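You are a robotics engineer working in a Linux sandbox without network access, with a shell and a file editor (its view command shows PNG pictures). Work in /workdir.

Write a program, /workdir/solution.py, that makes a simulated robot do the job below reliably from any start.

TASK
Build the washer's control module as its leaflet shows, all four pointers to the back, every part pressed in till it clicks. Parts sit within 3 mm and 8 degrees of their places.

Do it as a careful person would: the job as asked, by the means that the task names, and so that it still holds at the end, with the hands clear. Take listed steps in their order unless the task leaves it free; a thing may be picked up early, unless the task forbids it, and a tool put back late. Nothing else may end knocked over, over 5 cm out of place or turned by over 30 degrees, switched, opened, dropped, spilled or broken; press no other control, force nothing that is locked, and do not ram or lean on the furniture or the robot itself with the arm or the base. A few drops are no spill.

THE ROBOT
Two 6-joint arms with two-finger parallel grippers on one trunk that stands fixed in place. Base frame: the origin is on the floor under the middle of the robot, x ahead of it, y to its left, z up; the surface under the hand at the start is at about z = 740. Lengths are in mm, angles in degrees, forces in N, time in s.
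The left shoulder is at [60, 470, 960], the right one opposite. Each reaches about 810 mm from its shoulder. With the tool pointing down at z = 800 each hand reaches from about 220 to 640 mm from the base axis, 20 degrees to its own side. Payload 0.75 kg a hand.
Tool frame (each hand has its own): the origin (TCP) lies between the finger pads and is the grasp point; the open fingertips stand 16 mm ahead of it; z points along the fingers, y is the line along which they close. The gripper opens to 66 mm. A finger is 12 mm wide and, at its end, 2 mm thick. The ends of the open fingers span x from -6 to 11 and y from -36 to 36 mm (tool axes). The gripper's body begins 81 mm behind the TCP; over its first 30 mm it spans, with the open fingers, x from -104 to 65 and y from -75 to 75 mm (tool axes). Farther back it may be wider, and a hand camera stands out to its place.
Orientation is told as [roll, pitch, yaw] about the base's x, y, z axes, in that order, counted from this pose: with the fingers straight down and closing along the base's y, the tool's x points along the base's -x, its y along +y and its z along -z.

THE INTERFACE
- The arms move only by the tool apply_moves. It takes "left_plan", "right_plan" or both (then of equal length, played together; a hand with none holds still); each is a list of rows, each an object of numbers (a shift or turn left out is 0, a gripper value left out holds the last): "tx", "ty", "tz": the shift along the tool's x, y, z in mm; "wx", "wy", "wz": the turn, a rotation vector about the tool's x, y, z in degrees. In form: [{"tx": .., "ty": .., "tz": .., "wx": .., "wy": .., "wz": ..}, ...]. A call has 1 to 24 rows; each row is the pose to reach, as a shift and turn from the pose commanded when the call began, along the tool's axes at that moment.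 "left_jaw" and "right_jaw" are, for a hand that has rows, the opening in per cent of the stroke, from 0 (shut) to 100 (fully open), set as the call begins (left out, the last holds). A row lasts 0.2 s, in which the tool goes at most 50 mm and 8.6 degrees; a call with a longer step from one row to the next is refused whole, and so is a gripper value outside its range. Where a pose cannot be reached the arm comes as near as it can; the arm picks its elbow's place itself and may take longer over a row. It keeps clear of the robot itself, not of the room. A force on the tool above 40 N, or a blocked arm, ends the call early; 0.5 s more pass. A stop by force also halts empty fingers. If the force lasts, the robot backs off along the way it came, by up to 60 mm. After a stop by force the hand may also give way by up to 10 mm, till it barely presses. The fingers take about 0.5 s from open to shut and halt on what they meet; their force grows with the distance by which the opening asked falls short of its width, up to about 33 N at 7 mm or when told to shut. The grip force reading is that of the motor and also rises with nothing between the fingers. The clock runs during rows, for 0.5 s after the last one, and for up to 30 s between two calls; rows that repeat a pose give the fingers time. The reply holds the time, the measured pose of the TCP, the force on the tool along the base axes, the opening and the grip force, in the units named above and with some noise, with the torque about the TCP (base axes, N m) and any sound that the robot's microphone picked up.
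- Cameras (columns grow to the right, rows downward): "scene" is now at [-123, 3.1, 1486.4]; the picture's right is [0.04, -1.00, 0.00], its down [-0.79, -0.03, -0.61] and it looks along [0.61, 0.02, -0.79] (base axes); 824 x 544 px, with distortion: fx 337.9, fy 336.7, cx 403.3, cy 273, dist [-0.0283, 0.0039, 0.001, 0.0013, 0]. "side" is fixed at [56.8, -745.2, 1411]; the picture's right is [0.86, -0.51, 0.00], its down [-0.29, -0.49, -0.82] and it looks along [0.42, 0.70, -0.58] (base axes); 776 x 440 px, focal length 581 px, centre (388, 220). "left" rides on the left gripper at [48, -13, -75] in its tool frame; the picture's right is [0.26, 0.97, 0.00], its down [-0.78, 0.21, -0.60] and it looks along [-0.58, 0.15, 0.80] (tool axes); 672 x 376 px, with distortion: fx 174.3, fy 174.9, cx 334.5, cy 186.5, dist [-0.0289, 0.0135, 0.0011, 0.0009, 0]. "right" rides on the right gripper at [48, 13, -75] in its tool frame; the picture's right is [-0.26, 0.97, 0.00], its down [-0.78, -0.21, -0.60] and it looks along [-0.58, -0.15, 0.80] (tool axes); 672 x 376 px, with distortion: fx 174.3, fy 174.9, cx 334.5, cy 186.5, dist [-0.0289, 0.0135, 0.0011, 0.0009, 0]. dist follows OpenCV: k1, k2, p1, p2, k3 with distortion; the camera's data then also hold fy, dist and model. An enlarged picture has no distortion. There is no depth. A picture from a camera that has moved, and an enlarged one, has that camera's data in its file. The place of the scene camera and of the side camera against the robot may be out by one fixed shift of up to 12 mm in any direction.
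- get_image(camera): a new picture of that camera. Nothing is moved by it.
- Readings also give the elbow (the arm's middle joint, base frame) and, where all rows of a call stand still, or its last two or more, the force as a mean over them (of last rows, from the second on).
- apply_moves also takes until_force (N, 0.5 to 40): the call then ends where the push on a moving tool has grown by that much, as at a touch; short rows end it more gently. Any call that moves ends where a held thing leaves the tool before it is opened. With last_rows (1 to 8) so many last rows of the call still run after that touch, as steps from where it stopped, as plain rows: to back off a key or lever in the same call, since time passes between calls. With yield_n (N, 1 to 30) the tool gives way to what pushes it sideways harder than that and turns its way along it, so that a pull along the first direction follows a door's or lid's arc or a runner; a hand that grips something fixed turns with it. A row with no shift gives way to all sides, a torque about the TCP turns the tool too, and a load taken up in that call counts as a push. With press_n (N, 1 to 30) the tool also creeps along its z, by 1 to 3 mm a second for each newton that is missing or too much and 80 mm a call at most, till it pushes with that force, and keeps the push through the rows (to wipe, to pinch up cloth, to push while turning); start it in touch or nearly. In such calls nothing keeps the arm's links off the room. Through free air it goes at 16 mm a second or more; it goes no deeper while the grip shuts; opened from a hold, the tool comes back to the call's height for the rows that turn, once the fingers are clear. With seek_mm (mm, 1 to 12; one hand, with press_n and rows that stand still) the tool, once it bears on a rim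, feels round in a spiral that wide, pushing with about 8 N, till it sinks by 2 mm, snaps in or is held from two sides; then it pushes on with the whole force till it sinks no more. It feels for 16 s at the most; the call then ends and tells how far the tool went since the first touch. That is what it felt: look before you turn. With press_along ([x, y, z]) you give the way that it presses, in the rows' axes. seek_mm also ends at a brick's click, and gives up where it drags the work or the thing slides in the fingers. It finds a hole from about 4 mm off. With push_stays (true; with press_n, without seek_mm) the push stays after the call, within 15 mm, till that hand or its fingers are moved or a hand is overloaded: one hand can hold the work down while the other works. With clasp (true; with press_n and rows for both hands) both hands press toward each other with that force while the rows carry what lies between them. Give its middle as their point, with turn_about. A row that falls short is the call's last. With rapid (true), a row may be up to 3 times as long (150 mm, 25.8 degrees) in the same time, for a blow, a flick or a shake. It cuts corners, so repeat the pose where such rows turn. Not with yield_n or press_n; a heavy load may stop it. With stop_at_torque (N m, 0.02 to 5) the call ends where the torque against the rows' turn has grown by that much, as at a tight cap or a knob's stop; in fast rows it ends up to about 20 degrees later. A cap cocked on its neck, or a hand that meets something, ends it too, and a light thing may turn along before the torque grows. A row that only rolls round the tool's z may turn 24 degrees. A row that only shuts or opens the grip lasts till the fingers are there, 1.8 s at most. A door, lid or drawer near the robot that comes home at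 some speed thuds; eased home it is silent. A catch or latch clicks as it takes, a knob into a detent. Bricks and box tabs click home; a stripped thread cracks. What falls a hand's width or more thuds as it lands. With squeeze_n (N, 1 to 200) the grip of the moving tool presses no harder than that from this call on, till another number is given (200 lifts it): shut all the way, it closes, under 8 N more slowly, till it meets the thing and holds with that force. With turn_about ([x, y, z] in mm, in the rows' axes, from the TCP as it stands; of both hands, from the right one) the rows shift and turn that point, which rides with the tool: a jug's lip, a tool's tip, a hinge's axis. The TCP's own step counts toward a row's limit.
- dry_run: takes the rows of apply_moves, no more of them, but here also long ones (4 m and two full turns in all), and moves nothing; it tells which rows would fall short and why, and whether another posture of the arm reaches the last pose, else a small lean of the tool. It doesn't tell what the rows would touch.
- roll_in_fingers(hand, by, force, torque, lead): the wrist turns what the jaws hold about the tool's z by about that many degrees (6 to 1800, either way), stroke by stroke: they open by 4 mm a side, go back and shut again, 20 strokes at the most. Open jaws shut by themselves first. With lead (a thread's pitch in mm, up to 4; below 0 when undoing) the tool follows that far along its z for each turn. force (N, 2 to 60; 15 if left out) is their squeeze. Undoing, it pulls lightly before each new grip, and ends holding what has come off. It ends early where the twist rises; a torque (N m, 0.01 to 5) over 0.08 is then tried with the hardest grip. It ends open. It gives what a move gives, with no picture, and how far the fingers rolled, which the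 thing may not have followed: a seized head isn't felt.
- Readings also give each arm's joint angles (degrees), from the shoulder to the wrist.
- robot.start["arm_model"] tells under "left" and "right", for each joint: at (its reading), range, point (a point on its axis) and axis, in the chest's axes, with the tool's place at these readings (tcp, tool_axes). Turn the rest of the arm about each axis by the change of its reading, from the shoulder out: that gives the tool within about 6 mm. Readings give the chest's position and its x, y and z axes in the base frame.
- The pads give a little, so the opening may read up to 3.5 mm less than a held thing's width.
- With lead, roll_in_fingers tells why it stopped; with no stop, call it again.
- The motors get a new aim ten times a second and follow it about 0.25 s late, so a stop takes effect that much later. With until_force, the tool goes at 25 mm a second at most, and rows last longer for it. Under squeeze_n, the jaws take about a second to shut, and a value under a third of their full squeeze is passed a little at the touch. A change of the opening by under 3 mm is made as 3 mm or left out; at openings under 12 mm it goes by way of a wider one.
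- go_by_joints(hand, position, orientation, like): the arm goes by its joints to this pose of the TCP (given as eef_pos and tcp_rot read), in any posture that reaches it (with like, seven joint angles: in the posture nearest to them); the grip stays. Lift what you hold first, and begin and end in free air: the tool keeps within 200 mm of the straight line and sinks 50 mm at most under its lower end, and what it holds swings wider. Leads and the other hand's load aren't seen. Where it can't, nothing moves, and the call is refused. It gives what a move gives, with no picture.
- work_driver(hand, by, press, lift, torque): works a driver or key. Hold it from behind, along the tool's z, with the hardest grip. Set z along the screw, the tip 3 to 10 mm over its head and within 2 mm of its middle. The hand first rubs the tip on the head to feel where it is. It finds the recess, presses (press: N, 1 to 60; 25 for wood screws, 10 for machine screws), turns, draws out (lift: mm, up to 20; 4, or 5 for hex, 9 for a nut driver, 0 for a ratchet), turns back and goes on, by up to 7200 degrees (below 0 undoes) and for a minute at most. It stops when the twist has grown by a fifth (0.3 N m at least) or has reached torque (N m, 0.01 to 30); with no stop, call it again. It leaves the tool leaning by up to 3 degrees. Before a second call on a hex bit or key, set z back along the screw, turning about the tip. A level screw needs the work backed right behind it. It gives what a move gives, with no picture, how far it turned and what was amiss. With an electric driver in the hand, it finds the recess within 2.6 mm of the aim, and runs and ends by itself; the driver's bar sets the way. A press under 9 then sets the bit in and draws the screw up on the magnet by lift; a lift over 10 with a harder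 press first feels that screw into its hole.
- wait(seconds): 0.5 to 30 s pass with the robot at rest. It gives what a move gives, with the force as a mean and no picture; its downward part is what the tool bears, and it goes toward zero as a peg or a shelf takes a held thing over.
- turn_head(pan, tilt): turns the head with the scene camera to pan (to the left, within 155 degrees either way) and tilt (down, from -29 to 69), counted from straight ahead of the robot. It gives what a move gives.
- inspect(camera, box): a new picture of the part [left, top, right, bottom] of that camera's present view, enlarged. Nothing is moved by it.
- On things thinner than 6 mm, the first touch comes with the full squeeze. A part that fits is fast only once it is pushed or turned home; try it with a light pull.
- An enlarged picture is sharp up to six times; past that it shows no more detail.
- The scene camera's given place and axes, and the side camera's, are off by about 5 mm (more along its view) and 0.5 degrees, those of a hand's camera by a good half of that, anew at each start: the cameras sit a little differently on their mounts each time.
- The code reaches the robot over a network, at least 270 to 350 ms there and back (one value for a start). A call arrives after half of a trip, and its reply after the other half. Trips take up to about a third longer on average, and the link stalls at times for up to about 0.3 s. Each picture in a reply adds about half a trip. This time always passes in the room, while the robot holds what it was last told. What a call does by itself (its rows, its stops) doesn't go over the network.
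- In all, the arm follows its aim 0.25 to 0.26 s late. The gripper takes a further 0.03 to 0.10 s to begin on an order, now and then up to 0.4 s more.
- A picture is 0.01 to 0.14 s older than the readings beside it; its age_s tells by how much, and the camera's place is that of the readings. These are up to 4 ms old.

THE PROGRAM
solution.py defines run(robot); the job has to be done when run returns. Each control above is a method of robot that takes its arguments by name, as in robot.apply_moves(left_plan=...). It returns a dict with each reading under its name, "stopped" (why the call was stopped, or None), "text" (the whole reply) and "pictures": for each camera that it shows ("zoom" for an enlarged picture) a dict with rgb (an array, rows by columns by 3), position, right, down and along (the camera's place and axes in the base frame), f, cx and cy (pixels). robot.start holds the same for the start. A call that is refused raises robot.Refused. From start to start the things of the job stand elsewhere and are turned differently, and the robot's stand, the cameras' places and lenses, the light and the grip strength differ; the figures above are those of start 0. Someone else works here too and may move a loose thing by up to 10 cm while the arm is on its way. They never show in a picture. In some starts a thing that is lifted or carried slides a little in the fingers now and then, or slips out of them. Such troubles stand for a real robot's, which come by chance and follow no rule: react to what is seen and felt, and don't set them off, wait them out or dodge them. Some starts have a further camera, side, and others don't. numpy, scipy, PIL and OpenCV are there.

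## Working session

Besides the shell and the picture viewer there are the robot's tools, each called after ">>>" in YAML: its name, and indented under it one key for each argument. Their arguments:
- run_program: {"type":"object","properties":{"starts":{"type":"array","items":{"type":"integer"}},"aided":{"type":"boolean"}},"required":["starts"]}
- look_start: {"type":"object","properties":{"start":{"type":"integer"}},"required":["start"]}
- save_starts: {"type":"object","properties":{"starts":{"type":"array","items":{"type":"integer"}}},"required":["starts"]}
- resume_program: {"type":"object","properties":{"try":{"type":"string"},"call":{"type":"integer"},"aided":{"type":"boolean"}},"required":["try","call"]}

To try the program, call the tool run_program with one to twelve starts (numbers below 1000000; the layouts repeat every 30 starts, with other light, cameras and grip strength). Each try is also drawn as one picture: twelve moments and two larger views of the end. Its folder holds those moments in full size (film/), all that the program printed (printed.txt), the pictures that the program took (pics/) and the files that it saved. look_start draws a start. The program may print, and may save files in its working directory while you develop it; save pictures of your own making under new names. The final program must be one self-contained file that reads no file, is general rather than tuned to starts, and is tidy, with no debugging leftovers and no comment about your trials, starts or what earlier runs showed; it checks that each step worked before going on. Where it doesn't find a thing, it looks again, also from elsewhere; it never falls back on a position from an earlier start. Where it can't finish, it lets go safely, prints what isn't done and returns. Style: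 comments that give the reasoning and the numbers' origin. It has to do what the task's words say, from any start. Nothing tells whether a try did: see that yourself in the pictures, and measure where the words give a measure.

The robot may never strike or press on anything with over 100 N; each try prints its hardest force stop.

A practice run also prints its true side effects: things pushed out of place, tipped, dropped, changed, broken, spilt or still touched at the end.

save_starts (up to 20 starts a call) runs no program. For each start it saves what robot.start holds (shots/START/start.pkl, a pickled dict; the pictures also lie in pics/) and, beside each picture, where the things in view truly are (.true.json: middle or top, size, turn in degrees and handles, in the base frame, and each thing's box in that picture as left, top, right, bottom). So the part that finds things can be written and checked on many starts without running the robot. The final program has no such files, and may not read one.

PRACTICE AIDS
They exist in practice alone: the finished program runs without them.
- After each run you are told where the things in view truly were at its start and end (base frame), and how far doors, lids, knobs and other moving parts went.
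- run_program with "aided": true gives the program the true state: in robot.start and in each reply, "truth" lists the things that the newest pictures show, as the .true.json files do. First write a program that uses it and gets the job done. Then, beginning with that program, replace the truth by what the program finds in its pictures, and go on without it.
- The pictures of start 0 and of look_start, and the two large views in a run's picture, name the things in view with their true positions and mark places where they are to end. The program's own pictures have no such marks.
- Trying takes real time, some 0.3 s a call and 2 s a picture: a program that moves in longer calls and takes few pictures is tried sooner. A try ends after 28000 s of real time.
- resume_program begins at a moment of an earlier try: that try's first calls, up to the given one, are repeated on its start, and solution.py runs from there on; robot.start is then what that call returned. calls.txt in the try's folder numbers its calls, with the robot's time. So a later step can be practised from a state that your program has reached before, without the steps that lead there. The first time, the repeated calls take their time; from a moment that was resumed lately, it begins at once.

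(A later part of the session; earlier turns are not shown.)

```bash
cd /workdir && cat src/i_hands.py
```

```text
# ---------------------------------------------------------------------------------------------
# What a hand does: picking up, setting down, threading into a seat, and pressing home.
# ---------------------------------------------------------------------------------------------

PAD_GIVE = 1.3   # the opening reads this much less than a held thing's width
PRESENT = 0.15   # from close by a part is worth more, even in glare; an empty place is worth less
# Where pins are tried, against the socket as it was seen: along the pads, and across them. The
# funnels take them from about 1.3 mm off, and the arm errs by up to 1 mm, so the middle is worth
# several tries. The pads centre a part across; along them it may have slid unseen.
TRIALS = ((0, 0), (0, 0), (1.8, 0), (-1.8, 0), (0, 0), (0, 1.3), (0, -1.3), (3.4, 0), (-3.4, 0),
          (0, 0))
# The pushes that drive it in: force, sway, and how deep it must have gone before. Pins in their
# holes sink by 2 mm under 7 N and by 4 mm under 18 N; at about 20 N the pads begin to slide.
PUSHES = ((4, 0, -9), (7, 1.5, -9), (11, 2, 0.7), (15, 0, 1.6), (18, 0, 1.6), (18, 2, 1.6),
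          (18, 3, 1.6))
# The presses of the bare fingertips: force and sway. Push fits take up to about 25 N, and rocking
# frees one that has jammed aslant.
PRESSES = ((8, 0), (15, 0), (21, 0), (26, 0), (26, 2), (30, 2), (30, 4), (32, 3))
ROCKING = np.array([(1, 0), (0, 1), (-1, 0), (0, -1), (0, 0)])


def view_size(kind):
    return 70 if kind.name in KINDS else 190


def air_for(room, tool, width):
    """The widest opening, up to WIDE beside each finger, that touches nothing."""
    for air in (WIDE, 3.0, 2.2):
        if room.easy.gap(apply(tool, hand_points(width + 2 * air)[FINGERS])) > 0.5:
            return width + 2 * air
    return width + 2 * NARROW


def squared(kind, grasp):
    """The grasp once the pads have pushed and turned the thing to lie flat between them."""
    closing, tip = grasp[:3, 1], apply(grasp, TIP)
    flat = unit(closing * (1, 1, 0)) if kind.round else np.eye(3)[np.abs(closing).argmax()]
    flat = flat * np.sign(flat @ closing)
    middle = min((middle for middle, _ in kind.handles), key=lambda m: np.linalg.norm(m - tip))
    R = Rotation.align_vectors([flat], [closing])[0].as_matrix() @ grasp[:3, :3]
    return pose(R, tip - flat * ((tip - middle) @ flat) - R @ TIP)


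def edges_apart(view, shape, A, B):
    """How far apart, in mm, a view shows the edges of a shape at two poses."""
    samples = Samples(view, shape, A, view.covers)
    if len(samples.points) < 5:
        return np.inf
    (here, normals), (there, _) = samples.place(view, A), samples.place(view, B)
    return np.sqrt(np.mean(((there - here) * normals).sum(1) ** 2)) \
        * np.linalg.norm(apply(A, samples.points).mean(0) - view.T[:3, 3]) / view.f


Fit = collections.namedtuple("Fit", "T share support pins")


class Hold:
    """A thing in a hand. The grasp is the tool's pose in the thing's axes."""

    def __init__(self, arm, part, grasp, width):
        self.arm, self.part, self.width = arm, part, width
        self.grasp = self.expected = grasp
        self.slid = False
        self.doubtful = False  # whether it seems to be held otherwise than it was seen
        self.engaged = False   # whether it may be in a seat, and would lift the module along

    @property
    def T(self):
        return self.arm.T @ inverse(self.grasp)

    @property
    def lost(self):
        return self.arm.opening < self.width / 2 - PAD_GIVE

    def place(self, seat):
        """How far the thing is off a seat, at the tips of its pins."""
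        return apply(inverse(seat) @ self.T, -EZ * self.part.kind.pins) + EZ * self.part.kind.pins

    def fitted(self, view, grasp, spread, widths=(8, 5, 3, 2, 1.5)):
        """Fits the thing to a view, starting from a grasp whose doubt is given at the fingertips
        in the tool's axes."""
        kind, R, tip = self.part.kind, grasp[:3, :3], apply(grasp, TIP)
        carry = np.kron(np.eye(2), R)
        carry[:3, 3:] = np.cross(tip, R.T).T * np.pi / 180
        doubt = carry @ np.diag(np.square(spread)) @ carry.T
        doubt[5, 5] += 9 * kind.round  # a knob may roll between the pads
        T, share, _ = fit([view], kind.shape, view.tool @ inverse(grasp), doubt, widths=widths)
        return Fit(T, share, *support(view, kind, T))

    def examine(self, view):
        """The thing's fit in a view, and whether it is held otherwise than it was gripped."""
        kind, narrow, wide = self.part.kind, (0.7, 0.6, 0.7, 0.5, 1.2, 0.5), (2, 1, 2, 2, 8, 2)
        # One view tells depth poorly, so what was seen before the grip counts for much ...
        plain = self.fitted(view, self.expected, narrow)

        def lead(other, surprise=1.0):
            """... unless the edges clearly lie elsewhere: the farther, the more clearly they must.
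            That the pins point another way, only the pins themselves can tell."""
            off = np.linalg.norm(apply(other.T, kind.middle) - apply(plain.T, kind.middle))
            turned = distance(other.T, plain.T)[1]
            gain = other.support - plain.support - 0.1 * abs(plain.support) - 2 \
                - surprise * (5 + 1.2 * off + min(0.4 * turned, 4))
            return other.pins - plain.pins - 9 if kind.pins and turned > 75 and gain > -6 else gain

        turns = [view.tool @ shift(TIP) @ pose(rot(EY * angle)) @ shift(-TIP)
                 @ inverse(self.expected) for angle in np.arange(-60, 61, 6)]
        guesses = [turn @ self.expected for turn in kind.lookalikes if not self.engaged] + [
            squared(kind, inverse(guess) @ view.tool)
            for _, guess in slide(view, kind.shape, turns, 80, stride=4)[:8]]
        others = [self.fitted(view, self.expected, spread, (20, 14, 8, 5, 3, 2, 1.5))
                  for spread in (wide, wide[:3] + narrow[3:])] \
            + [self.fitted(view, guess, wide) for guess in guesses]
        leads = [lead(other) for other in others]
        if self.slid:  # what has been seen before is no surprise, but may have been an error
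            others.append(self.fitted(view, self.grasp, narrow))
            leads.append(lead(others[-1], 0.0))
        self.others = plain, others, leads  # DEV
        best = others[np.argmax(leads)]
        slid = max(leads) > 0 and edges_apart(view, kind.shape, plain.T, best.T) > 0.6
        return best if slid else plain, slid

    def check(self, *covers):
        """Looks at the thing in the fingers. Returns whether it has slid."""
        arm, kind = self.arm, self.part.kind
        if self.lost:
            raise Trouble(f"the {kind.name} has left the fingers")
        middle = kind.middle if kind.name in KINDS else apply(self.expected, TIP)
        view = arm.look(apply(self.T, middle), view_size(kind))
        view.covers = view.covers + list(covers)
        found, self.slid = self.examine(view)
        dev_hold(self, view, found)  # DEV
        self.grasp = inverse(found.T) @ view.tool
        turned = distance(self.grasp, self.expected)[1]
        if turned > 25:
            self.expected = self.grasp
        self.doubtful |= found.share < 0.5 or turned > 75
        return self.slid or self.doubtful


class Hands:
    def __init__(self, arms, bench):
        self.arms, self.bench = arms, bench
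        self.height = bench.level + 85  # clears the finished module with a part in the fingers
        self.hold = None
        self.stale = False  # whether things have been seen to move since the last survey

    @property
    def clicks(self):
        return sum(arm.clicks for arm in self.arms)

    def park(self, *but):
        for arm in self.arms:
            if arm not in but and distance(arm.T, park_pose(arm))[0] > 60:
                arm.travel(park_pose(arm), self.height)
                arm.jump(park_pose(arm))

    def locate(self, view, holder, point, *without):
        """The pose of a carrier, or of the tray, as a hand's camera sees it near a point."""
        bench = self.bench
        shape, built = bench.built(holder, *without)
        covers = bench.covers(view, point, holder, *built, *without, reach=110)
        spread = (2.5, 2.5, 0.8, 0.4, 0.4, 1.5)
        T, share, _ = refit([view], shape, holder.T, spread, covers, 0.8)
        if share < 0.72:
            T, share, _ = search(view, shape, holder.T, 120, (5, 5, 0.8, 0.4, 0.4, 3), covers,
                                 (-6, -3, 0, 3, 6))
        print("    locate %s %.2f" % (holder.kind.name, share), motion_of(inverse(holder.T) @ T))  # DEV
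        shot(view, "locate", (shape, T))  # DEV
        if share < 0.62:
            raise Trouble(f"the {holder.kind.name} is not where it was")
        # The calibrated cameras agree to about 2 mm; more than that is a real shift.
        self.stale |= np.linalg.norm((apply(T @ inverse(holder.T), point) - point)[:2]) > 3.5
        if holder is not bench.stand:
            holder.slide_to(T)
        return T

    def find(self, part, views):
        """The pose of a loose thing in a hand's views; the newest comes first."""
        kind, bench = part.kind, self.bench
        if kind.name in CARRIERS:
            return self.locate(views[0], part, part.middle)
        found = bench.identify([kind], views, part.middle, part, guesses=[part.T])
        print("    find %.2f" % found.worth, motion_of(inverse(part.T) @ part.alike(found.T)), truth_of(self, kind, found.T))  # DEV
        shot(views[0], "find", (kind.shape, found.T))  # DEV
        dev_find(self, part, views)  # DEV
        if found.worth < PRESENT:
            bench.forget(part)
            bench.mirages.append((kind, part.middle))
            raise Trouble(f"a {kind.name} is not where it was")
        covers = bench.covers(views[0], found.middle, part)
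        T = part.alike(found.T)
        T = fit(views, kind.shape, T, spread_for(T, 2, 0.7, 1.5, 4), covers, (5, 3, 2, 1.5))[0]
        part.own, part.worth = T, found.worth
        return T

    def pick(self, part, move, room, rough=False):
        """Takes a thing into a hand. After a failure, another grasp and view will be preferred."""
        try:
            return self.grip(part, move, room, rough)
        except Trouble:
            self.bench.shunned.append((move.arm, part.T @ move.grasp))
            raise

    def grip(self, part, move, room, rough):
        """Looks at a thing from close by and grips it. Returns False if the plan no longer fits."""
        arm, kind = move.arm, part.kind
        self.park(arm)
        planned = part.T @ move.grasp
        rise = max(28, 6 - room.easy.gap(apply(planned, hand_points(STROKE))))
        arm.travel(shift(0, 0, rise) @ planned, self.height, STROKE)
        spot = part.middle if kind.name in KINDS else apply(planned, TIP)
        views = [arm.look(spot, view_size(kind) + 15)]
        T = self.find(part, views)
        off, turned = distance(T @ move.grasp, planned)
        if off > 6 or turned > 12 or not feasible(arm, move.grasp, move.width, part.T, room):
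            return False
        opening = air_for(room, part.T @ move.grasp, move.width)
        arm.glide(shift(0, 0, rise) @ T @ move.grasp, opening=opening)
        rise = max(12, kind.radius * (kind.name in KINDS) - 4)
        arm.glide(shift(0, 0, rise) @ T @ move.grasp, step=10)
        arm.settle(shift(0, 0, rise) @ T @ move.grasp, tolerance=(1.2, 1.2, 2), tries=3)
        views.insert(0, arm.look(spot, view_size(kind)))
        before, T = T, self.find(part, views)
        if distance(T @ move.grasp, before @ move.grasp)[0] > 3:
            return False
        goal = T @ move.grasp
        arm.glide(goal, step=5)
        arm.settle(goal, tolerance=(1.5, 1.5, 1.0), tries=2)
        reached = inverse(T) @ arm.T
        print("    at", apply(arm.T, TIP) - apply(goal, TIP), "opening %.1f of %.1f" % (opening, move.width))  # DEV
        if np.linalg.norm(apply(arm.T, TIP) - apply(goal, TIP)) < 3.5:
            arm.relax(0, 4)
        width = arm.opening + PAD_GIVE
        if not (5 if rough else move.width - 2.5) < width < move.width + 2.5:
            arm.relax(opening)
            raise Trouble(f"the fingers missed the {kind.name}")
        self.hold = Hold(arm, part, reached if rough else squared(kind, reached), width)
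        self.hold.doubtful = rough or kind.round and T[2, 2] < 0.8  # its pointer may not have shown
        return True

    def lift(self):
        arm, part = self.hold.arm, self.hold.part
        raised, socket = shift(0, 0, 35) @ arm.T, self.bench.socket_under(part)
        if socket and not self.withdraw(*socket, socket[0].T @ socket[1], part.kind.entry + 4):
            part.put_into(*socket)
            raise Trouble(f"the {part.kind.name} sticks in its socket")
        arm.glide(raised, step=8, learn=False)
        if part.kind.name in CARRIERS:  # a board's weight shows in how far the arm sags
            give = (JOINT_GIVE * arm.torques(arm.q)) @ -arm.jacobian(arm.q)[2]
            arm.load = np.clip((raised[2, 3] - arm.T[2, 3]) / give, 0.01, 6)
            print("    load %.1f" % arm.load)  # DEV

    def release(self, room, rise=28):
        """Opens no wider than there is room for, and goes straight up."""
        hold, arm = self.hold, self.hold.arm
        arm.load, self.hold = 0.0, None
        arm.relax()
        arm.relax(air_for(room, arm.T, hold.width), 3)
        arm.glide(shift(0, 0, rise) @ arm.T, step=7)

    def abandon(self):
        """After trouble: lets go of a thing that has slipped out, or would lift the module along."""
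        hold, part = self.hold, self.hold.part
        hold.arm.relax()
        if hold.lost and part.holder is None:  # a board is looked for below where it left
            part.own = sliding(part.T, hold.T) @ part.T
            self.bench.forget(part)
        elif hold.engaged and part.holder is None:
            part.own = hold.T
        if hold.lost or hold.engaged or part.root.kind.name == "housing":
            hold.arm.load = 0.0
            hold.arm.relax(0 if hold.lost else hold.width + 2 * NARROW, 3)
            self.hold = None

    def suits(self, T, room):
        """Looks at the held thing. Returns whether it is still held well enough to go to a pose."""
        hold = self.hold
        return not hold.check() or feasible(hold.arm, hold.grasp, hold.width, T, room)

    def set_down(self, target, room):
        hold, arm = self.hold, self.hold.arm
        arm.travel(shift(0, 0, 14) @ target.T @ hold.grasp, self.height)
        if not self.suits(target.T, room):
            return
        goal = target.T @ hold.grasp
        arm.glide(shift(0, 0, 5) @ goal, step=5)
        arm.glide(shift(0, 0, -0.5) @ goal, step=2, learn=False)
        print("    set down", motion_of(inverse(target.T) @ hold.T))  # DEV
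        if hold.T[2, 3] > target.T[2, 3] + 0.3:
            arm.dip(hold.T[2, 3] - target.T[2, 3] + 0.5)
        hold.part.own = shift(*(hold.T - target.T)[:2, 3]) @ target.T
        self.release(room)

    def drop(self, room):
        """Lays the held thing down just as it is held, on open ground that is easy to reach."""
        hold, arm, bench, kind = self.hold, self.hold.arm, self.bench, self.hold.part.kind
        middle = apply(hold.T, kind.middle)
        points = np.r_[apply(arm.T, hand_points(hold.width + 2 * WIDE)), apply(hold.T, kind.probes)]
        spots = apply(bench.tray, [(x, y, 0) for x in range(-185, 80, 15)
                                   for y in range(-315, 316, 15)])
        # A hand can come at a part from all sides about 420 mm from its shoulder.
        reach = np.linalg.norm((spots - arm.shoulder)[:, :2], axis=1)
        costs = np.abs(reach - 420) / 8 + np.linalg.norm(spots - middle, axis=1) / 40 \
            - bench.clearance(spots, room.relief).clip(0, kind.radius + 30)
        for spot in spots[np.argsort(costs)[:100]]:
            # The hand turns with the arm, so that its posture stays much the same.
            turn = spin(heading(spot - arm.shoulder) - heading(middle - arm.shoulder))
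            over = shift(*spot[:2]) @ turn @ shift(*-middle[:2])
            over = shift(0, 0, 0.7 - room.easy.gap(apply(over, points))) @ over
            if arm.strain(over @ arm.T) < 4:
                goal = over @ arm.T
                arm.travel(shift(0, 0, 10) @ goal, self.height)
                arm.glide(goal, step=3, learn=False)
                hold.part.own = hold.T
                self.release(room)
                bench.forget(hold.part)  # how it has come to lie has to be seen anew
                self.stale = True
                return
        raise Trouble(f"there is no room to lay the {kind.name} down")

    def sight(self, target, room, first):
        """Looks at the held thing and at the seat beyond it, and stops over that. Returns the
        seat's pose, or None if the thing has slid too far for it."""
        hold, arm, kind = self.hold, self.hold.arm, self.hold.part.kind
        spot, seat = apply(target.holder.T, target.seat[:3, 3]), target.holder.T @ target.seat
        vantage = shift(0, 0, kind.entry + 10) @ seat @ hold.grasp @ shift(0, 0, -30)
        if first:
            arm.travel(vantage, self.height)
        else:
            arm.glide(shift(0, 0, vantage[2, 3] - arm.T[2, 3]) @ arm.T, vantage, step=15)
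        if not self.suits(seat, room) or hold.doubtful:
            return None
        view = arm.look(spot, 1.6 * view_size(kind))
        view.covers = view.covers + [(kind.shape, hold.T, 1.0)]
        seat = self.locate(view, target.holder, spot, hold.part) @ target.seat
        over = shift(0, 0, kind.entry + 10) @ seat @ hold.grasp
        arm.glide(shift(0, 0, vantage[2, 3] - over[2, 3]) @ over, over, step=20)
        return seat

    def push(self, seat, top, pushes):
        """Pushes the held thing down ever harder, as long as it goes in straight."""
        hold, arm, clicks = self.hold, self.hold.arm, self.clicks
        place = hold.place(seat)
        for force, sway, depth in pushes:
            if self.clicks > clicks or top - place[2] < depth or place[2] < -0.5:
                break
            anchor = arm.q
            arm.play([arm.pushing(anchor, force, way * sway)
                      for way in ROCKING.repeat(1 + (force * sway > 30), 0)])
            print("      push", force, sway, hold.place(seat), "F", arm.force.round(0))  # DEV
            step, place = hold.place(seat) - place, hold.place(seat)
            # The funnels lead it aside at first, and the arm's arc does by a third of the depth.
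            # If it seems to go aside by more than that, it is turning between the pads.
            if np.hypot(*step[:2]) > (1.5 if force < 10 else 0.6) + 0.35 * max(-step[2], 0):
                break
        arm.relax()

    def withdraw(self, holder, place, seat, depth):
        """Lifts the held thing out of a seat, which has that place on its holder. Returns False,
        back down again, if it sticks: the module is light enough to hang on one pin."""
        hold, arm, low = self.hold, self.hold.arm, self.hold.arm.T
        hold.engaged = True
        arm.glide(shift(0, 0, depth + 6.5) @ low, step=4, learn=False)
        print("      up", hold.place(seat), "F", arm.force.round(0))  # DEV
        rise = arm.T[2, 3] - low[2, 3]
        if depth > 1.5 and rise > 2.5:
            view = arm.look(seat[:3, 3], 1.6 * view_size(hold.part.kind))
            shape, built = self.bench.built(holder, hold.part)
            covers = self.bench.covers(view, seat[:3, 3], holder, hold.part, *built, reach=110)
            T = max((fit([view], shape, shift(0, 0, z) @ seat @ inverse(place),
                         (2.5, 2.5, 2.5, 3, 3, 2), covers + [(hold.part.kind.shape, hold.T, 1.0)])
                     for z in (0, rise / 2, rise)), key=lambda found: found[1])[0]
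            print("      holder rose %.1f of %.1f" % ((T @ place - seat)[2, 3], rise))  # DEV
            rise -= (T @ place - seat)[2, 3]
        hold.engaged = hold.part.sticks = depth > 1 and rise < 2.5 + 0.4 * depth
        if hold.engaged:
            arm.glide(low, step=4, learn=False)
        return not hold.engaged

    def thread(self, target, room):
        """Feels the held thing's pins or holes into their seat, and pushes it in as far as the grip
        can. Returns the seat's pose, or None if the thing has to be taken some other way."""
        hold, arm, kind = self.hold, self.hold.arm, self.hold.part.kind
        gap, stops, clicks = 3.5, [], self.clicks  # the gap covers the doubt in both heights
        enough = 2.8 if kind.pins else 0.6 * kind.entry  # on a rim it sinks by 1 mm at the most
        for attempt, (along, across) in enumerate(TRIALS):
            if attempt in (0, 1, 4, 7):
                seat = self.sight(target, room, attempt == 0)
                if seat is None:
                    return None
            # The socket's top is where it was seen, until the pins have felt it a few times.
            top = min(max([kind.entry - 0.4 * attempt, *stops]), kind.entry + 1.5)
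            closing = unit((seat @ hold.grasp)[:3, 1] * (1, 1, 0))
            above = shift(across * closing + along * np.cross(closing, EZ) - gap * arm.arc()[0]
                          + EZ * max(top, kind.entry - 1)) @ seat @ hold.grasp
            arm.glide(above, step=5, learn=attempt == 0)
            arm.settle(above, apply(inverse(hold.grasp), -EZ * kind.pins), (0.6, 0.6, 1.5))
            print("    try", (along, across), hold.place(seat), "top %.1f" % top)  # DEV
            arm.dip(hold.place(seat)[2] - top + 2.5)
            print("      dip", hold.place(seat), "F", arm.force.round(0))  # DEV
            top, hold.engaged = np.clip(hold.place(seat)[2], top, kind.entry + 1.5), True
            self.push(seat, top, PUSHES[:4] if target.holder is self.bench.stand else PUSHES)
            if self.clicks > clicks:
                return seat
            grasp, sunk = hold.grasp, top - hold.place(seat)[2]
            if sunk > enough:  # one that slides between the pads feels the same, so it is looked at
                hold.check((target.holder.kind.shape, seat @ inverse(target.seat), 0.0))
                if top - hold.place(seat)[2] > enough and angle_between(hold.T[:3, 2], EZ) < 14:
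                    return seat
            stops.append(hold.place(seat)[2])
            if not self.withdraw(target.holder, target.seat, seat, max(top - stops[-1], 0)):
                return seat
            if sunk > enough:  # what to do with it as it is held now has to be thought over
                self.bench.shunned.append((arm, seat @ grasp))
                arm.glide(shift(0, 0, 25) @ arm.T, step=12)
                hold.check()
                return None
        hold.doubtful = True
        self.bench.shunned.append((arm, seat @ hold.grasp))
        return None

    def put_in(self, target, room):
        """Threads the held thing into a seat or a nest, and lets go."""
        part, clicks, seat = self.hold.part, self.clicks, None
        try:
            seat = self.thread(target, room)
        finally:  # what is in stays in, whatever else has happened
            if target.holder is not self.bench.stand and (self.hold.engaged or self.clicks > clicks):
                part.put_into(target.holder, target.seat)
                part.clicked = self.clicks > clicks
        if seat is not None:
            print("    pressed", part.clicked, motion_of(inverse(seat) @ self.hold.T))  # DEV
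            arm = self.hold.arm  # DEV
            if part.holder is None:
                part.own = seat
            self.release(room)
            part.clicked = part.holder is not None and self.clicks > clicks
            if part.clicked: self.seen_in_seat(arm, part)  # DEV

    def seen_in_seat(self, arm, part):
        """Looks at a part that was put in. Returns the pose that it should have, and it as seen."""
        kind = part.kind
        view = arm.look(part.middle, 1.6 * view_size(kind))
        view.covers, own = view.covers + [(kind.shape, part.T, 2.0)], view.covers
        home = self.locate(view, part.holder, part.middle, part) @ part.own
        view.covers = own
        if kind.name in CARRIERS:
            T, share, _ = max((fit([view], kind.shape, home @ shift(0, 0, z), (1.5, 1.5, 1.5, 4, 4, 4),
                                   self.bench.covers(view, part.middle, part)) for z in (0, 3, 6)),
                              key=lambda found: found[1])
            found = Part(kind, T, share - 0.45)
        else:  # it may stand high, or have jammed aslant
            guesses = [home @ shift(0, 0, z) for z in (0, 3, 6)] + [
                home @ shift(0, 0, 4) @ pose(rot(12 * axis)) for axis in (EX, -EX, EY, -EY)]
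            found = self.bench.identify([kind], [view], part.middle, part, guesses=guesses)
            found.own = part.alike(found.T)
        dev_seat(self, part, view, home, found.T)  # DEV
        print("    in seat %.2f" % found.worth, motion_of(inverse(home) @ found.T), truth_of(self, kind, found.T))  # DEV
        shot(view, "seat", (kind.shape, found.T))  # DEV
        return home, found

    def punch(self, part):
        """Presses a part home with the flat of the fingers' ends."""
        bench, kind, punches = self.bench, part.kind, punches_of(part.kind)
        move = punches.cheapest(self.arms, punches.prices(self.arms, part.T,
                                                          Room(bench, bench.relief(part))))
        if not np.isfinite(move.cost):
            raise Trouble(f"no hand can press on the {kind.name}")
        arm, punch = move.arm, move.grasp
        print("    punch", arm.name, "lean %.0f" % angle_between(punch[:3, 2], -EZ), "price %.1f" % move.cost)  # DEV
        self.park(arm)
        arm.travel(shift(0, 0, 30) @ part.T @ punch, self.height, STROKE)
        home, found = self.seen_in_seat(arm, part)
        aim = apply(home @ punch, TIP)
        place = apply(found.T @ punch, TIP) - aim
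        askew = found.tilt > 20 or np.hypot(*place[:2]) > 9
        if dev_askew(part): askew, found.worth = True, 1.0  # DEV
        # A black part on its black socket is easily misjudged: in doubt, the fingers feel for it.
        if part.punches == 4 or askew and found.worth > 0.3 and not part.sticks:
            bench.suspects.add((part.holder, *part.own[:2, 3].round()))
            part.own, part.holder = found.T, None  # it will be taken out and put in anew
            raise Trouble(f"the {kind.name} does not stand in its seat as it should")
        place = EZ * 10 if askew else np.r_[place[:2], np.clip(place[2], 3, 6)]
        above = shift(place + EZ * 4) @ home @ punch
        arm.glide(shift(0, 0, 15) @ above, opening=move.width + 2 * NARROW)
        arm.glide(above, step=5)
        arm.settle(above, tolerance=(1.0, 1.0, 1.5), tries=4)
        clicks, part.punches = self.clicks, part.punches + 1
        try:
            felt = self.press(arm, aim, -place[:2])
        finally:
            part.clicked = self.clicks > clicks
            print("    punched", part.clicked)  # DEV
            if not part.clicked:
                bench.shunned.append((arm, home @ punch))
        if not (felt or part.clicked):
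            part.own, part.holder = found.T, None
            bench.forget(part)
            raise Trouble(f"the {kind.name} is no longer in its seat")

    def press(self, arm, aim, draw):
        """Presses the fingertips down toward a point until it clicks, and draws them aside as they
        do, which rights a leaning part. Returns whether anything was there."""
        clicks, felt = self.clicks, False
        arm.dip(apply(arm.T, TIP)[2] - aim[2] + 1)
        anchor, touch = arm.q, apply(arm.T, TIP)
        print("      touch", touch - aim, arm.force.round(0))  # DEV
        for force, sway in PRESSES:
            ways = ROCKING.repeat(2, 0) if sway else np.zeros((3, 2))
            arm.play([arm.pushing(anchor, force, draw * min(force / 20, 1) + way * sway)
                      for way in ways])
            tip = apply(arm.T, TIP)
            print("      press", force, sway, tip - aim, arm.force.round(0))  # DEV
            # Fingers that go 5 mm too deep, or nearly as far aside, are no longer on its top.
            borne = tip[2] > aim[2] - 5
            felt |= borne
            if self.clicks > clicks or not borne \
                    or min(np.hypot(*(tip - touch)[:2]), np.hypot(*(tip - aim)[:2])) > 4.5:
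                break
        eased = arm.joints(shift(*(arm.T - arm.forward(anchor))[:2, 3]) @ arm.forward(anchor))
        arm.play([arm.pushing(eased, 4), arm.aim_at(eased)])
        arm.glide(shift(0, 0, 30) @ arm.T, step=8, learn=False)
        return felt
```

```bash
cd /workdir && ls runs | tail -14; grep -n "FETCH\|TROUBLE\|NO WAY" runs/032_start46/log.txt | head -40; ls runs/032_start46 | head -30
```

```text
031_start41
031_start43
032_start32
032_start34
032_start39
032_start42
032_start44
032_start45
032_start46
032_start47
032_start48
032_start49
032_start62
032_start64
98:  FETCH fuse left 7.5 [95.3  92.8   5.15] lean 36 26.15953714226887
112:TROUBLE the fingers missed the fuse
125:TROUBLE a blue key is not where it was
661:  FETCH fuse left inf [115.85  96.38  -5.93] lean 0 20.353247669836648
662:NO WAY fuse 1
668:  FETCH fuse left inf [115.81  96.37  -5.93] lean 0 20.341977341981305
669:NO WAY fuse 1
674:  FETCH fuse left inf [115.83  96.39  -5.93] lean 0 20.357814370422084
675:NO WAY fuse 1
680:  FETCH fuse left inf [115.82  96.38  -5.93] lean 0 20.34656264624656
681:NO WAY fuse 1
calls.txt
ck0209.pkl
ck0243.pkl
ck0289.pkl
ck0327.pkl
ck0383.pkl
ck0433.pkl
ck0488.pkl
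ck0527.pkl
ck0574.pkl
ck0608.pkl
ck0616.pkl
ck0622.pkl
ck0628.pkl
ck0634.pkl
ck0660.pkl
ck0708.pkl
ck0739.pkl
ck0775.pkl
ck0805.pkl
ck0834.pkl
ck0860.pkl
film
film.png
log.txt
pics
printed.txt
s0010_survey.jpg
s0065_survey.jpg
s0068_find.jpg
```

```bash
cd /workdir && sed -n 90,128p runs/032_start46/log.txt | cut -c1-220; ls runs/032_start46 | grep "^s0\|^v" | head -20; for s in 34 42 45 47 48; do echo == $s; grep -n -B7 "fingers missed" runs/032_start$s/log.txt | cut -c1-200; done
```

```text
    hold 0.91 [-0.4  0.2 -0.6 -0.1  0.5  0. ] w 80 lead -15 open 19.9 TRUTH err [-1.   0.   2.3] tilt 0/0 yaw 1/0 
  PLAN[112 309s] held knob right 7.7 at [-158.  -32.   12.] lean 1>0 close Y tip [-0.6 -0.2  9.3] -> mat [-157. -180.    0.]
      follow 18 [-0.55 -0.66 -0.58] [-0.02  0.02  0.11 -0.   -0.01  0.16] [-0.32  1.    1.   -0.8  -1.    0.83]
    hold 0.94 [-0.4  0.2 -0.4 -0.1  0.2  0.3] w 91 lead -16 open 19.9 TRUTH err [-0.4  0.7  2.1] tilt 0/1 yaw -90/-90 
      follow 3 [-0.25 -0.4  -0.16] [ 0.02 -0.04  0.13 -0.11 -0.1  -0.09] [-1.  1.  1.  1. -1.  1.]
      follow 4 [-0.29 -0.26 -2.72] [-0.    0.42 -0.06 -0.01 -0.16  0.2 ] [ 0.08  1.    1.   -0.71 -1.   -0.41]
    set down [-0.33  0.35  2.23  0.15  0.14  0.19]
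      follow 6 [-1.01 -0.74  0.82] [ 0.   -0.21  0.16  0.05  0.2   0.16] [ 0.09 -1.   -1.    0.13  1.   -0.1 ]
  FETCH fuse left 7.5 [95.3  92.8   5.15] lean 36 26.15953714226887
      follow 18 [ 0.73  0.29 -0.55] [ 0.08  0.26 -0.13  0.02  0.05 -0.3 ] [-1.   -1.    1.    0.32  1.   -1.  ]
      follow 20 [ 0.84 -0.75  2.68] [ 0.01 -0.23  0.1  -0.21 -0.28  0.2 ] [ 0.02  1.    1.   -1.   -1.    1.  ]
    find 1.22 [-0.39 -0.49 -0.56  0.59 -0.12 -0.59] TRUTH err [-0.3  0.  -0.3] tilt 90/90
      shot 125
      follow 2 [ 1.75 -0.78  5.28] [-0.03 -0.29 -0.29 -0.05  0.1   0.05] [ 1. -1.  1. -1. -1.  1.]
      follow 3 [0.45 0.39 1.43] [-0.04 -0.22  0.22 -0.13 -0.14  0.13] [-0.24  1.   -1.   -1.   -1.    1.  ]
      settle [0.48 0.38 1.45] 0.17
    find 1.15 [ 0.33 -0.27 -0.04 -0.22  0.76  0.12] TRUTH err [-0.1  0.  -0.2] tilt 89/90
      shot 128
      follow 4 [ 0.15 -1.69  0.72] [ 0.1   0.01 -0.02 -0.26 -0.33  0.16] [ 0.53  1.    1.   -1.   -1.    1.  ]
      settle [ 0.22 -1.76  0.76] 0.42
      settle [ 0.38 -0.08  0.94] 0.55
    at [-0.38  0.08 -0.94] opening 34.2 of 26.2
TROUBLE the fingers missed the fuse
      follow 10 [0.24 0.09 3.42] [ 0.   -0.38  0.19 -0.12 -0.07  0.02] [-0.02 -1.   -1.    1.    1.   -1.  ]
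      follow 16 [-0.27 -0.05 -2.36] [-0.02  0.25  0.22  0.02 -0.14 -0.06] [-1. -1.  1.  1.  1. -1.]
follows tray 0.97 [ 0.   -0.04 -0.   -0.01  0.   -0.01]
follows housing 0.94 [-0.21  0.05  0.11  0.06 -0.01  0.13]
follows main board 0.91 [ 0.    0.01  0.09  0.07 -0.09 -0.01]
follows knob board 0.93 [-0.    0.01 -0.05 -0.04  0.2   0.02]
forgets fuse -0.5076281093636363 1.0
SURVEY 142 missing {}
  PLAN[142 364s] pick blue key left 13.8 at [-114.   18.    6.] lean 15>15 close Y tip [0.  0.  5.5] -> mat [-157.  310.    6.]
      follow 27 [-0.8  -0.21  0.44] [ 0.14 -0.01 -0.05 -0.19  0.2   0.31] [ 0.03  1.    1.   -1.   -1.    1.  ]
    find -0.83 [ 0.    0.77  0.48  0.01 -0.13  0.1 ] 
      shot 146
TROUBLE a blue key is not where it was
      follow 7 [ 0.8  -0.33  1.2 ] [-0.06 -0.09 -0.03  0.02 -0.13 -0.27] [-0.02 -1.   -1.    1.    1.   -1.  ]
      follow 24 [-0.17  0.65 -1.36] [-0.08  0.14  0.13 -0.08 -0.14 -0.3 ] [-1. -1.  1.  1.  1.  1.]
follows tray 0.97 [ 0.   -0.04 -0.   -0.01  0.   -0.01]
s0010_survey.jpg
s0065_survey.jpg
s0068_find.jpg
s0071_find.jpg
s0086_find.jpg
s0089_find.jpg
s0105_find.jpg
s0108_find.jpg
s0125_find.jpg
s0128_find.jpg
s0142_survey.jpg
s0146_find.jpg
s0158_survey.jpg
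s0162_find.jpg
s0165_find.jpg
s0186_locate.jpg
s0189_locate.jpg
s0209_survey.jpg
s0213_locate.jpg
s0216_locate.jpg
== 34
273-    find 1.21 [ 0.06  0.21  0.   -0.01 -0.06 -0.15] TRUTH err [-0.2 -0.1  0.2] tilt 94/94
274-      shot 273
275-      follow 4 [-4.13 -2.35 -4.79] [ 0.19  0.58  0.37 -0.   -0.02  0.12] [-0.76  1.    1.    0.29 -1.    0.49]
276-      settle [-4.31 -2.51 -4.85] 0.93
277-      settle [-3.87 -2.57 -4.76] 0.92
278-      settle [-3.92 -3.02 -4.66] 0.94
279-    at [3.92 3.02 4.66] opening 20.0 of 12.0
280:TROUBLE the fingers missed the clip
== 42
112-    find 0.96 [ 0.2  -0.01  0.1  -0.08 -0.16  0.05] 
113-      shot 137
114-      follow 3 [-0.43  0.12 -2.32] [ 0.05  0.07  0.37 -0.2  -0.55  0.11] [-0.78  1.   -1.    1.    1.   -0.26]
115-      settle [-0.41  0.15 -2.29] 0.22
116-      settle [0.89 0.01 1.2 ] 0.53
117-      settle [-1.72 -1.54 -4.19] 0.35
118-    at [1.72 1.54 4.19] opening 26.0 of 18.0
119:TROUBLE the fingers missed the yellow key
== 45
90-    find 1.18 [-0.03 -0.1  -0.06  0.08  0.18 -0.04] TRUTH err [0.8 0.2 0.5] tilt 96/94
91-      shot 114
92-      follow 4 [-3.45 -2.08 -6.31] [ 0.11  0.36  0.38  0.38  0.05 -0.04] [ 0.73  1.    1.   -1.   -1.    1.  ]
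93-      settle [-3.63 -2.23 -6.35] 0.87
94-      settle [-1.9  -1.96 -6.41] 0.66
95-      settle [-1.69 -2.08 -6.31] 0.66
96-    at [1.69 2.08 6.31] opening 20.0 of 12.0
97:TROUBLE the fingers missed the clip
== 47
112-    locate housing 0.90 [-0.23  0.18  0.2  -0.1  -0.03  0.07]
113-      shot 131
114-      follow 4 [ 1.51 -1.73  2.91] [-0.01 -0.28 -0.02  0.08 -0.36  0.03] [-0.28  1.    1.    0.48 -1.   -0.56]
115-      settle [ 1.63 -1.87  2.93] 0.67
116-      settle [-0.49  0.12  1.43] 0.15
117-      settle [-0.01  0.11 -3.67] 0.17
118-    at [ 0.01 -0.11  3.67] opening 14.0 of 6.0
119:TROUBLE the fingers missed the housing
--
818-    find 1.08 [-0.38 -0.07  0.02 -0.13  0.42 -0.1 ] TRUTH err [ 1.2  0.3 -0.5] tilt 90/90
819-      shot 726
820-      follow 4 [-1.49  0.17 -2.28] [ 0.07  0.22  0.01 -0.06  0.1   0.16] [ 0.68  1.   -1.   -0.98 -1.   -1.  ]
821-      settle [-1.57  0.14 -2.3 ] 0.4
822-      settle [-0.16  0.42 -1.31] 0.72
823-      settle [-1.91 -1.01 -3.79] 0.49
824-    at [1.91 1.01 3.79] opening 23.0 of 15.0
825:TROUBLE the fingers missed the fuse
== 48
94-    find 1.44 [-0.01  0.23  0.13 -0.22 -0.1   0.42] TRUTH err [ 0.1  0.5 -0.7] tilt 92/90
95-      shot 118
96-      follow 4 [-0.33  1.2  -2.44] [-0.11  0.15  0.23  0.04 -0.24 -0.28] [-0.33  1.   -1.    0.01 -1.   -1.  ]
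97-      settle [-0.37  1.21 -2.43] 0.2
98-      settle [ 1.55 -0.8   1.27] 0.16
99-      settle [-1.18  1.34 -3.53] 0.24
100-    at [ 1.18 -1.34  3.53] opening 23.0 of 15.0
101:TROUBLE the fingers missed the jumper
```

View /workdir/runs/032_start46/s0128_find.jpg

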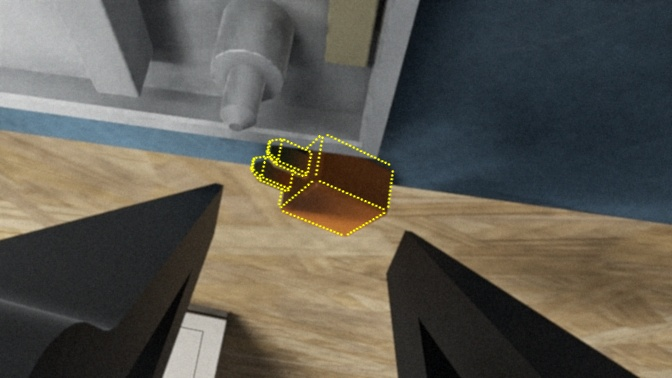

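```bash
cd /workdir && cat src/e_arm.py
```

```text
# ---------------------------------------------------------------------------------------------
# The arms: kinematics, what their readings are out by, and moves that allow for their friction.
# ---------------------------------------------------------------------------------------------

class Trouble(Exception):
    """A step did not go as planned; the job looks again and goes on from what it sees."""


# Link lengths and joint ranges as robot.start["arm_model"] gives them. The ranges keep a margin of
# 6 degrees, but for the shoulder's forward end, which is needed for the farthest parts.
UPPER_ARM, ELBOW_OFFSET, FOREARM, HAND = 300.0, 59.55, 300.0, 200.0
JOINT_LOW = np.array([-169, -98, 8, -169, -99, -169.0])
JOINT_HIGH = np.array([169, 69, 172, 169, 120, 169.0])
LINK_TO_TOOL = np.array([[0, 0, 1.0], [0, 1, 0], [-1, 0, 0]])
HAND_BULK = np.array([corner for box in HAND_BOXES + (((-25, -25, -230), (25, 25, -170)),)
                      for corner in itertools.product(*zip(*box))], float)
JOINT_GIVE = np.array([0.3, 0.2, 0.2, 0.5, 0.25, 0.5])  # degrees per N m, measured by pressing
STROKE = 66.0
ROW_STEP, ROW_TURN = 46.0, 8.0  # a little under what one row may do


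def about(axis, angles):
    """Rotation matrices about the x, y or z axis, for an array of angles."""
    c, s = np.cos(np.radians(angles)), np.sin(np.radians(angles))
    R = np.zeros(np.shape(angles) + (3, 3))
    i, j = (axis + 1) % 3, (axis + 2) % 3
    R[..., axis, axis], R[..., i, i], R[..., j, j], R[..., j, i], R[..., i, j] = 1, c, c, s, -s
    return R


def between(A, B, count):
    """Poses on the straight way from A to B, B included."""
    way = turn_of(inverse(A) @ B)
    return [pose(A[:3, :3] @ rot(way * k / count), A[:3, 3] + (B[:3, 3] - A[:3, 3]) * k / count)
            for k in range(1, count + 1)]


def rows_needed(A, B, step=ROW_STEP, turn=ROW_TURN):
    length, angle = distance(A, B)
    return int(max(length / step, angle / turn)) + 1


class Arm:
    """One arm. Joint angles and poses are the true ones unless they are called read or aimed."""

    def __init__(self, robot, name):
        self.robot, self.name, self.side = robot, name, (1 if name == "right" else -1)
        model = robot.start["arm_model"][name]
        self.shoulder = np.array(robot.start["chest position"]).round() + model["point"][1]
        self.offsets = np.zeros(6)  # true less read joint angles
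        self.base = np.eye(4)       # the arm's true stand against its given one
        self.mount = np.eye(4)      # the camera's true place against its given one, in tool axes
        self.picture = robot.start["pictures"][name]
        self.clicks = 0             # how often something was heard to snap in
        self.take(robot.start)
        self.camera = inverse(self.given_pose(self.read)) @ View(self.picture).T
        self.aim = self.given_pose(self.read)
        self.white = np.full(3, 200.0)  # how white looks to its camera
        self.learnt = np.zeros((2, 6))  # what the lag is out by, turning backward and forward
        self.load = 0.0                 # the weight in the fingers, in N
        self.limit = np.inf             # the x that the hand's body stays before as it travels

    # Kinematics

    def forward(self, q):
        return self.base @ self.given_pose(q)

    def joints(self, T):
        return self.given_joints(inverse(self.base) @ T)

    def given_pose(self, q):
        """The tool's pose as the robot reckons it."""
        q, s = np.asarray(q, float), self.side
        R = about(2, s * q[0]) @ about(1, q[1])
        place = self.shoulder + R @ (ELBOW_OFFSET, 0, UPPER_ARM)
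        R = R @ about(1, q[2] - 90)
        place = place + R[:, 0] * FOREARM
        R = R @ about(0, s * q[3]) @ about(1, q[4]) @ about(0, s * q[5])
        return pose(R @ LINK_TO_TOOL, place + R[:, 0] * HAND)

    def given_joints(self, T):
        """The joint angles of one pose or many, elbow up and wrist bent down; NaN out of reach."""
        wrist = T[..., :3, 3] - HAND * T[..., :3, 2] - self.shoulder
        waist = np.degrees(np.arctan2(wrist[..., 1], wrist[..., 0]))
        upper, skew = np.hypot(UPPER_ARM, ELBOW_OFFSET), np.degrees(np.arctan2(ELBOW_OFFSET,
                                                                              UPPER_ARM))
        cosine = ((wrist ** 2).sum(-1) - upper ** 2 - FOREARM ** 2) / (2 * upper * FOREARM)
        bend = np.arccos(np.where(np.abs(cosine) < 1, cosine, np.nan))
        lean = np.degrees(np.arctan2(np.hypot(wrist[..., 0], wrist[..., 1]), wrist[..., 2])
                          - np.arctan2(FOREARM * np.sin(bend), upper + FOREARM * np.cos(bend)))
        forearm = about(2, waist) @ about(1, lean + np.degrees(bend) - 90)
        M = np.swapaxes(forearm, -1, -2) @ T[..., :3, :3] @ LINK_TO_TOOL.T
        return np.stack([self.side * waist, lean - skew, np.degrees(bend) + skew,
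                         self.side * np.degrees(np.arctan2(M[..., 1, 0], -M[..., 2, 0])),
                         np.degrees(np.arccos(M[..., 0, 0].clip(-1, 1))),
                         self.side * np.degrees(np.arctan2(M[..., 0, 1], M[..., 0, 2]))], -1)

    def strain(self, T, slack=0.0):
        """0 for an easy pose, more toward a straight elbow or wrist, infinite out of reach.

        A slack of 1 uses up some of the safety margins."""
        q = self.joints(T)
        read = q - self.offsets
        with np.errstate(invalid="ignore"):
            fits = ((read > JOINT_LOW - 2 * slack) & (read < JOINT_HIGH + 2 * slack)).all(-1)
            fits &= (q[..., 2] > 29 - 5 * slack) & (q[..., 4] > 12 - 3 * slack) \
                & (np.abs(q[..., 3]) < 115 + 15 * slack)
        # The robot keeps its hands off its own stand, which reaches to about x = 180 and z = 830,
        # and off the arm's foot.
        bulk = np.einsum("...ij,kj->...ki", T[..., :3, :3], HAND_BULK) + T[..., None, :3, 3]
        fits &= ~(((bulk[..., 0] < 200 - 7 * slack) & (bulk[..., 2] < 855 - 7 * slack))
                  | (np.linalg.norm((bulk - self.shoulder)[..., :2], axis=-1) < 130 - 7 * slack)
                  ).any(-1)
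        cost = ((48 - q[..., 2]).clip(0) / 14) ** 2 + ((30 - q[..., 4]).clip(0) / 14) ** 2 \
            + ((np.abs(q[..., 3]) - 70).clip(0) / 35) ** 2 + ((read[..., 1] - 62).clip(0) / 5) ** 2
        return np.where(fits, cost, np.inf)

    def jacobian(self, q):
        """The TCP's shift (mm) and turn (degrees) in base axes for a degree of each joint."""
        T = self.forward(q)
        moved = [self.forward(q + 0.01 * step) for step in np.eye(6)]
        return 100 * np.array([np.r_[M[:3, 3] - T[:3, 3], turn_of(M @ inverse(T))]
                               for M in moved]).T

    def torques(self, q):
        """Each joint's torque, in N m, that pushes the TCP down with 1 N."""
        return -self.jacobian(q)[2] * 180 / np.pi / 1000

    def lag(self, q, way):
        """Aim less reading of joints that turn backward (-1) or forward (1), or rest easy (0).

        Weight bends the joints, and friction gives each a play in which it sticks. For the shoulder
        both grow with the wrist's reach. The figures are fitted to aims and readings in free air."""
        lean, bend = np.radians(q[1:3])
        reach = (ELBOW_OFFSET * np.cos(lean) + UPPER_ARM * np.sin(lean)
                 + FOREARM * np.sin(lean + bend)) / 1000
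        middle = self.learnt.mean(0) + (0, -0.3 - 2.2 * reach, -0.45, 0, 0.1, 0)
        play = (self.learnt[1] - self.learnt[0]) / 2 \
            + (0.15, 0.4 + 1.5 * reach, 0.48, 0.13, 0.27, 0.13)
        sag = JOINT_GIVE * self.torques(q) * self.load if self.load else 0
        return middle + play * way - sag

    def aim_at(self, q, way=0.0):
        return self.given_pose(q - self.offsets + self.lag(q, way))

    # Readings

    def take(self, reply):
        self.reply = reply
        self.clicks += "snap" in reply.get("text", "")
        turn = Rotation.from_euler("xyz", reply[self.name + "_tcp_rot"], degrees=True).as_matrix()
        self.read = self.given_joints(pose(turn @ TOOL_DOWN, reply[self.name + "_eef_pos"]))
        if np.isnan(self.read).any():
            self.read = np.delete(reply[self.name + "_joint angles"], 2)
        self.opening = reply[self.name + "_opening"]
        self.force = np.array(reply[self.name + "_contact_force"], float)

    @property
    def q(self):
        return self.read + self.offsets

    @property
    def T(self):
        return self.forward(self.q)

    def look(self, point, size):
        """An enlarged picture that spans size mm, top to bottom, around a point."""
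        eye = self.eye(self.read)
        view = View(self.robot.inspect(camera=self.name, box=zoom_box(
            self.picture, apply(inverse(eye), point), size))["pictures"]["zoom"])
        # The picture's own pose is a millimetre off the readings, so these alone are used.
        view.read, view.opening, view.white = self.read, self.opening, self.white
        self.locate(view)
        return view

    def eye(self, read):
        return self.forward(read + self.offsets) @ self.mount @ self.camera

    def locate(self, view):
        """Gives a picture of this hand's camera its true pose, and the fingers that stand in it."""
        view.tool, view.T = self.forward(view.read + self.offsets), self.eye(view.read)
        view.covers = [(fingers_shape(view.opening), view.tool, 1.5)]

    # Moves

    def play(self, aims, opening=None):
        """Sends aimed poses as rows, in as few calls as may be. The opening is in mm."""
        if np.isnan(aims).any():
            raise Trouble(f"the {self.name} arm's way leads out of its reach")
        rows = []
        for before, aim in zip([self.aim, *aims], aims):
            rows += between(before, aim, rows_needed(before, aim))
        while rows:
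            back = inverse(self.aim)
            count = next((k for k, row in enumerate(rows[:24]) if
                          k and np.linalg.norm(turn_of(back @ row)) > 160), min(len(rows), 24))
            plan = {self.name + "_plan": [
                dict(zip(("tx", "ty", "tz", "wx", "wy", "wz"), motion_of(back @ row).tolist()))
                for row in rows[:count]]}
            if opening is not None:
                plan[self.name + "_jaw"] = float(np.clip(100 * opening / STROKE, 0, 100))
            self.take(self.robot.apply_moves(**plan))
            self.aim, rows = rows[count - 1], rows[count:]
            if self.reply["stopped"]:
                self.aim = self.aim_at(self.q)
                raise Trouble(f"the {self.name} arm was stopped: {self.reply['stopped']}")

    def follow(self, path, opening=None, learn=True):
        """Goes through a list of joint angles, and learns from where the arm comes to rest.

        The slack is taken up first, so that all joints start together. At the end the aim returns
        to the middle of the play: otherwise the joints would creep on."""
        steps = np.diff([self.q, *path], axis=0)
        ways = (steps / 0.06).clip(-1, 1)
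        aims = [self.aim_at(q, way) for q, way in zip([self.q, *path], [ways[0], *ways])]
        self.play(aims + aims[-1:] * 2 + [self.aim_at(path[-1])], opening)
        print("      follow", len(aims), (self.forward(path[-1]) - self.T)[:3, 3], path[-1] - self.q, ways[-1])  # DEV
        if distance(self.forward(path[-1]), self.T)[0] > 20:
            raise Trouble(f"the {self.name} arm fell short")
        if learn and not self.load:
            miss = (path[-1] - self.q).clip(-0.5, 0.5)
            self.learnt += 0.1 * miss * [steps[-1] < -0.3, steps[-1] > 0.3]

    def line(self, start, end, step=40.0):
        """The joint angles along the straight way between two poses."""
        return list(self.joints(np.array(between(start, end, rows_needed(start, end, step, 7.0)))))

    def glide(self, *poses, step=40.0, opening=None, learn=True):
        """Goes straight from pose to pose, by at most step mm in a row."""
        self.follow([q for A, B in zip([self.T, *poses], poses) for q in self.line(A, B, step)],
                    opening, learn)

    def settle(self, T, point=TIP, tolerance=(0.7, 0.7, 0.9), tries=6):
        """Corrects until a point that rides with the tool is where the pose T has it.

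        Each move errs by some tenths of a millimetre, so this may take a few."""
        extra = np.zeros(6)
        for attempt in range(tries + 1):
            miss = apply(T, point) - apply(self.T, point)
            print("      settle", miss, round(distance(T, self.T)[1], 2))  # DEV
            close = np.linalg.norm(miss / tolerance) < 1 and distance(T, self.T)[1] < 1.0
            if close or attempt == tries:
                return close
            # Keep the small turn that the tool has: then fewer joints have to reverse.
            turned = self.T if distance(T, self.T)[1] < 0.6 else T
            goal = self.joints(shift(apply(T, point) - apply(turned, point)) @ turned)
            way = ((goal - self.q) / 0.06).clip(-1, 1)
            self.play([self.aim_at(goal + extra, way)] * 3 + [self.aim_at(goal + extra)])
            # A joint's miss is mostly chance up to 0.35 degrees, and mostly lasting beyond that.
            miss = goal - self.q
            extra = (extra + 0.7 * miss - 0.45 * miss.clip(-0.35, 0.35)).clip(-1.2, 1.2)

    def cleared(self, T, height):
        """A pose raised until the whole hand is above a height, and drawn back from the limit."""
        bulk = apply(T, HAND_BULK)
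        lowest = min(bulk[:, 2].min(), apply(T, TIP)[2])
        return shift(min(self.limit - bulk[:, 0].max(), 0), 0, max(height - lowest, 0)) @ T

    def travel(self, T, height, opening=None):
        """Goes up until the hand is above a height, over to a pose, and down to it."""
        here = self.T
        start, end = self.cleared(here, height), self.cleared(T, height)
        first, last = self.joints(start), self.joints(end)
        if np.isnan(first + last).any():
            raise Trouble(f"the {self.name} arm cannot rise far enough")
        path = self.line(here, start) if distance(here, start)[0] > 1 else []
        # Between the two, the joints turn evenly and the hand is raised where that makes it dip.
        count = max(rows_needed(start, end, 38.0, 7.0), int(np.abs(last - first).max() / 9) + 1)
        for k in range(1, count + 1):
            q = first + (last - first) * k / count
            raised = self.joints(self.cleared(self.forward(q), height))
            path.append(raised if np.abs(raised - q).max() < 30 else q)
        if distance(end, T)[0] > 1:
            path += self.line(end, T, 25.0)
        self.follow(path, opening)

    def jump(self, T):
        """Goes to a pose in free air by the robot's own means, which makes the aim known again."""
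        angles = Rotation.from_matrix(T[:3, :3] @ TOOL_DOWN).as_euler("xyz", degrees=True)
        self.take(self.robot.go_by_joints(hand=self.name, position=T[:3, 3].tolist(),
                                          orientation=angles.tolist(),
                                          like=np.insert(self.given_joints(T), 2, 0).tolist()))
        self.aim = T

    def pushing(self, q, force, aside=(0.0, 0.0)):
        """The aim that pushes down with a force from the joint angles q, or from beside them.

        The joints give like springs, so each is aimed ahead by what its share of the force needs.
        Aiming the tool straight down instead would push sideways nearly as hard. Only the shoulder
        has to overcome its friction; the other joints stay in the middle of their play."""
        step = np.linalg.solve(self.jacobian(q), np.r_[aside, 0, 0, 0, 0])
        way = (step / 0.06).clip(-1, 1)
        way[1] = 1
        return self.aim_at(q + step + JOINT_GIVE * self.torques(q) * force, way)

    def arc(self):
        """How the fingertips move, for each mm that they sink, if only the shoulder turns."""
        swing = self.jacobian(self.q)[:, 1]
        way = swing[:3] + np.cross(np.radians(swing[3:]), self.T[:3, :3] @ TIP)
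        return way / -way[2], 1 / -way[2]

    def dip(self, depth):
        """Sinks by the shoulder alone. The other joints stay stuck, so that none of them errs."""
        alone = np.eye(6)[1]
        q, turn = self.q, alone * depth * self.arc()[1]
        self.play([self.aim_at(q + turn * share, alone) for share in (0, 0.5, 1, 1, 1)])

    def relax(self, opening=None, rows=2):
        """Rests where it is, pushing on nothing, and sets the opening meanwhile."""
        self.play([self.aim_at(self.q)] * rows, opening)


def zoom_box(picture, point, size):
    """The box in a camera's plain picture that spans size mm around a point in its axes."""
    height, width = picture["rgb"].shape[:2]
    flat = point[:2] / max(point[2], 1.0)
    k1, k2 = picture["dist"][:2] if picture.get("dist") is not None else (0, 0)
    square = min(flat @ flat, 4.0)
    centre = flat * (1 + k1 * square + k2 * square ** 2) * picture["f"] \
        + (picture["cx"], picture["cy"])
    span = size * picture["f"] * np.linalg.norm(point) / max(point[2], 1.0) ** 2
    half = np.array([width, height]) / 2 * np.clip(span / height, 1 / 6, 0.9)
    centre = np.clip(centre, half, np.array([width, height]) - half)
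    return np.r_[centre - half, centre + half].round().astype(int).tolist()
```

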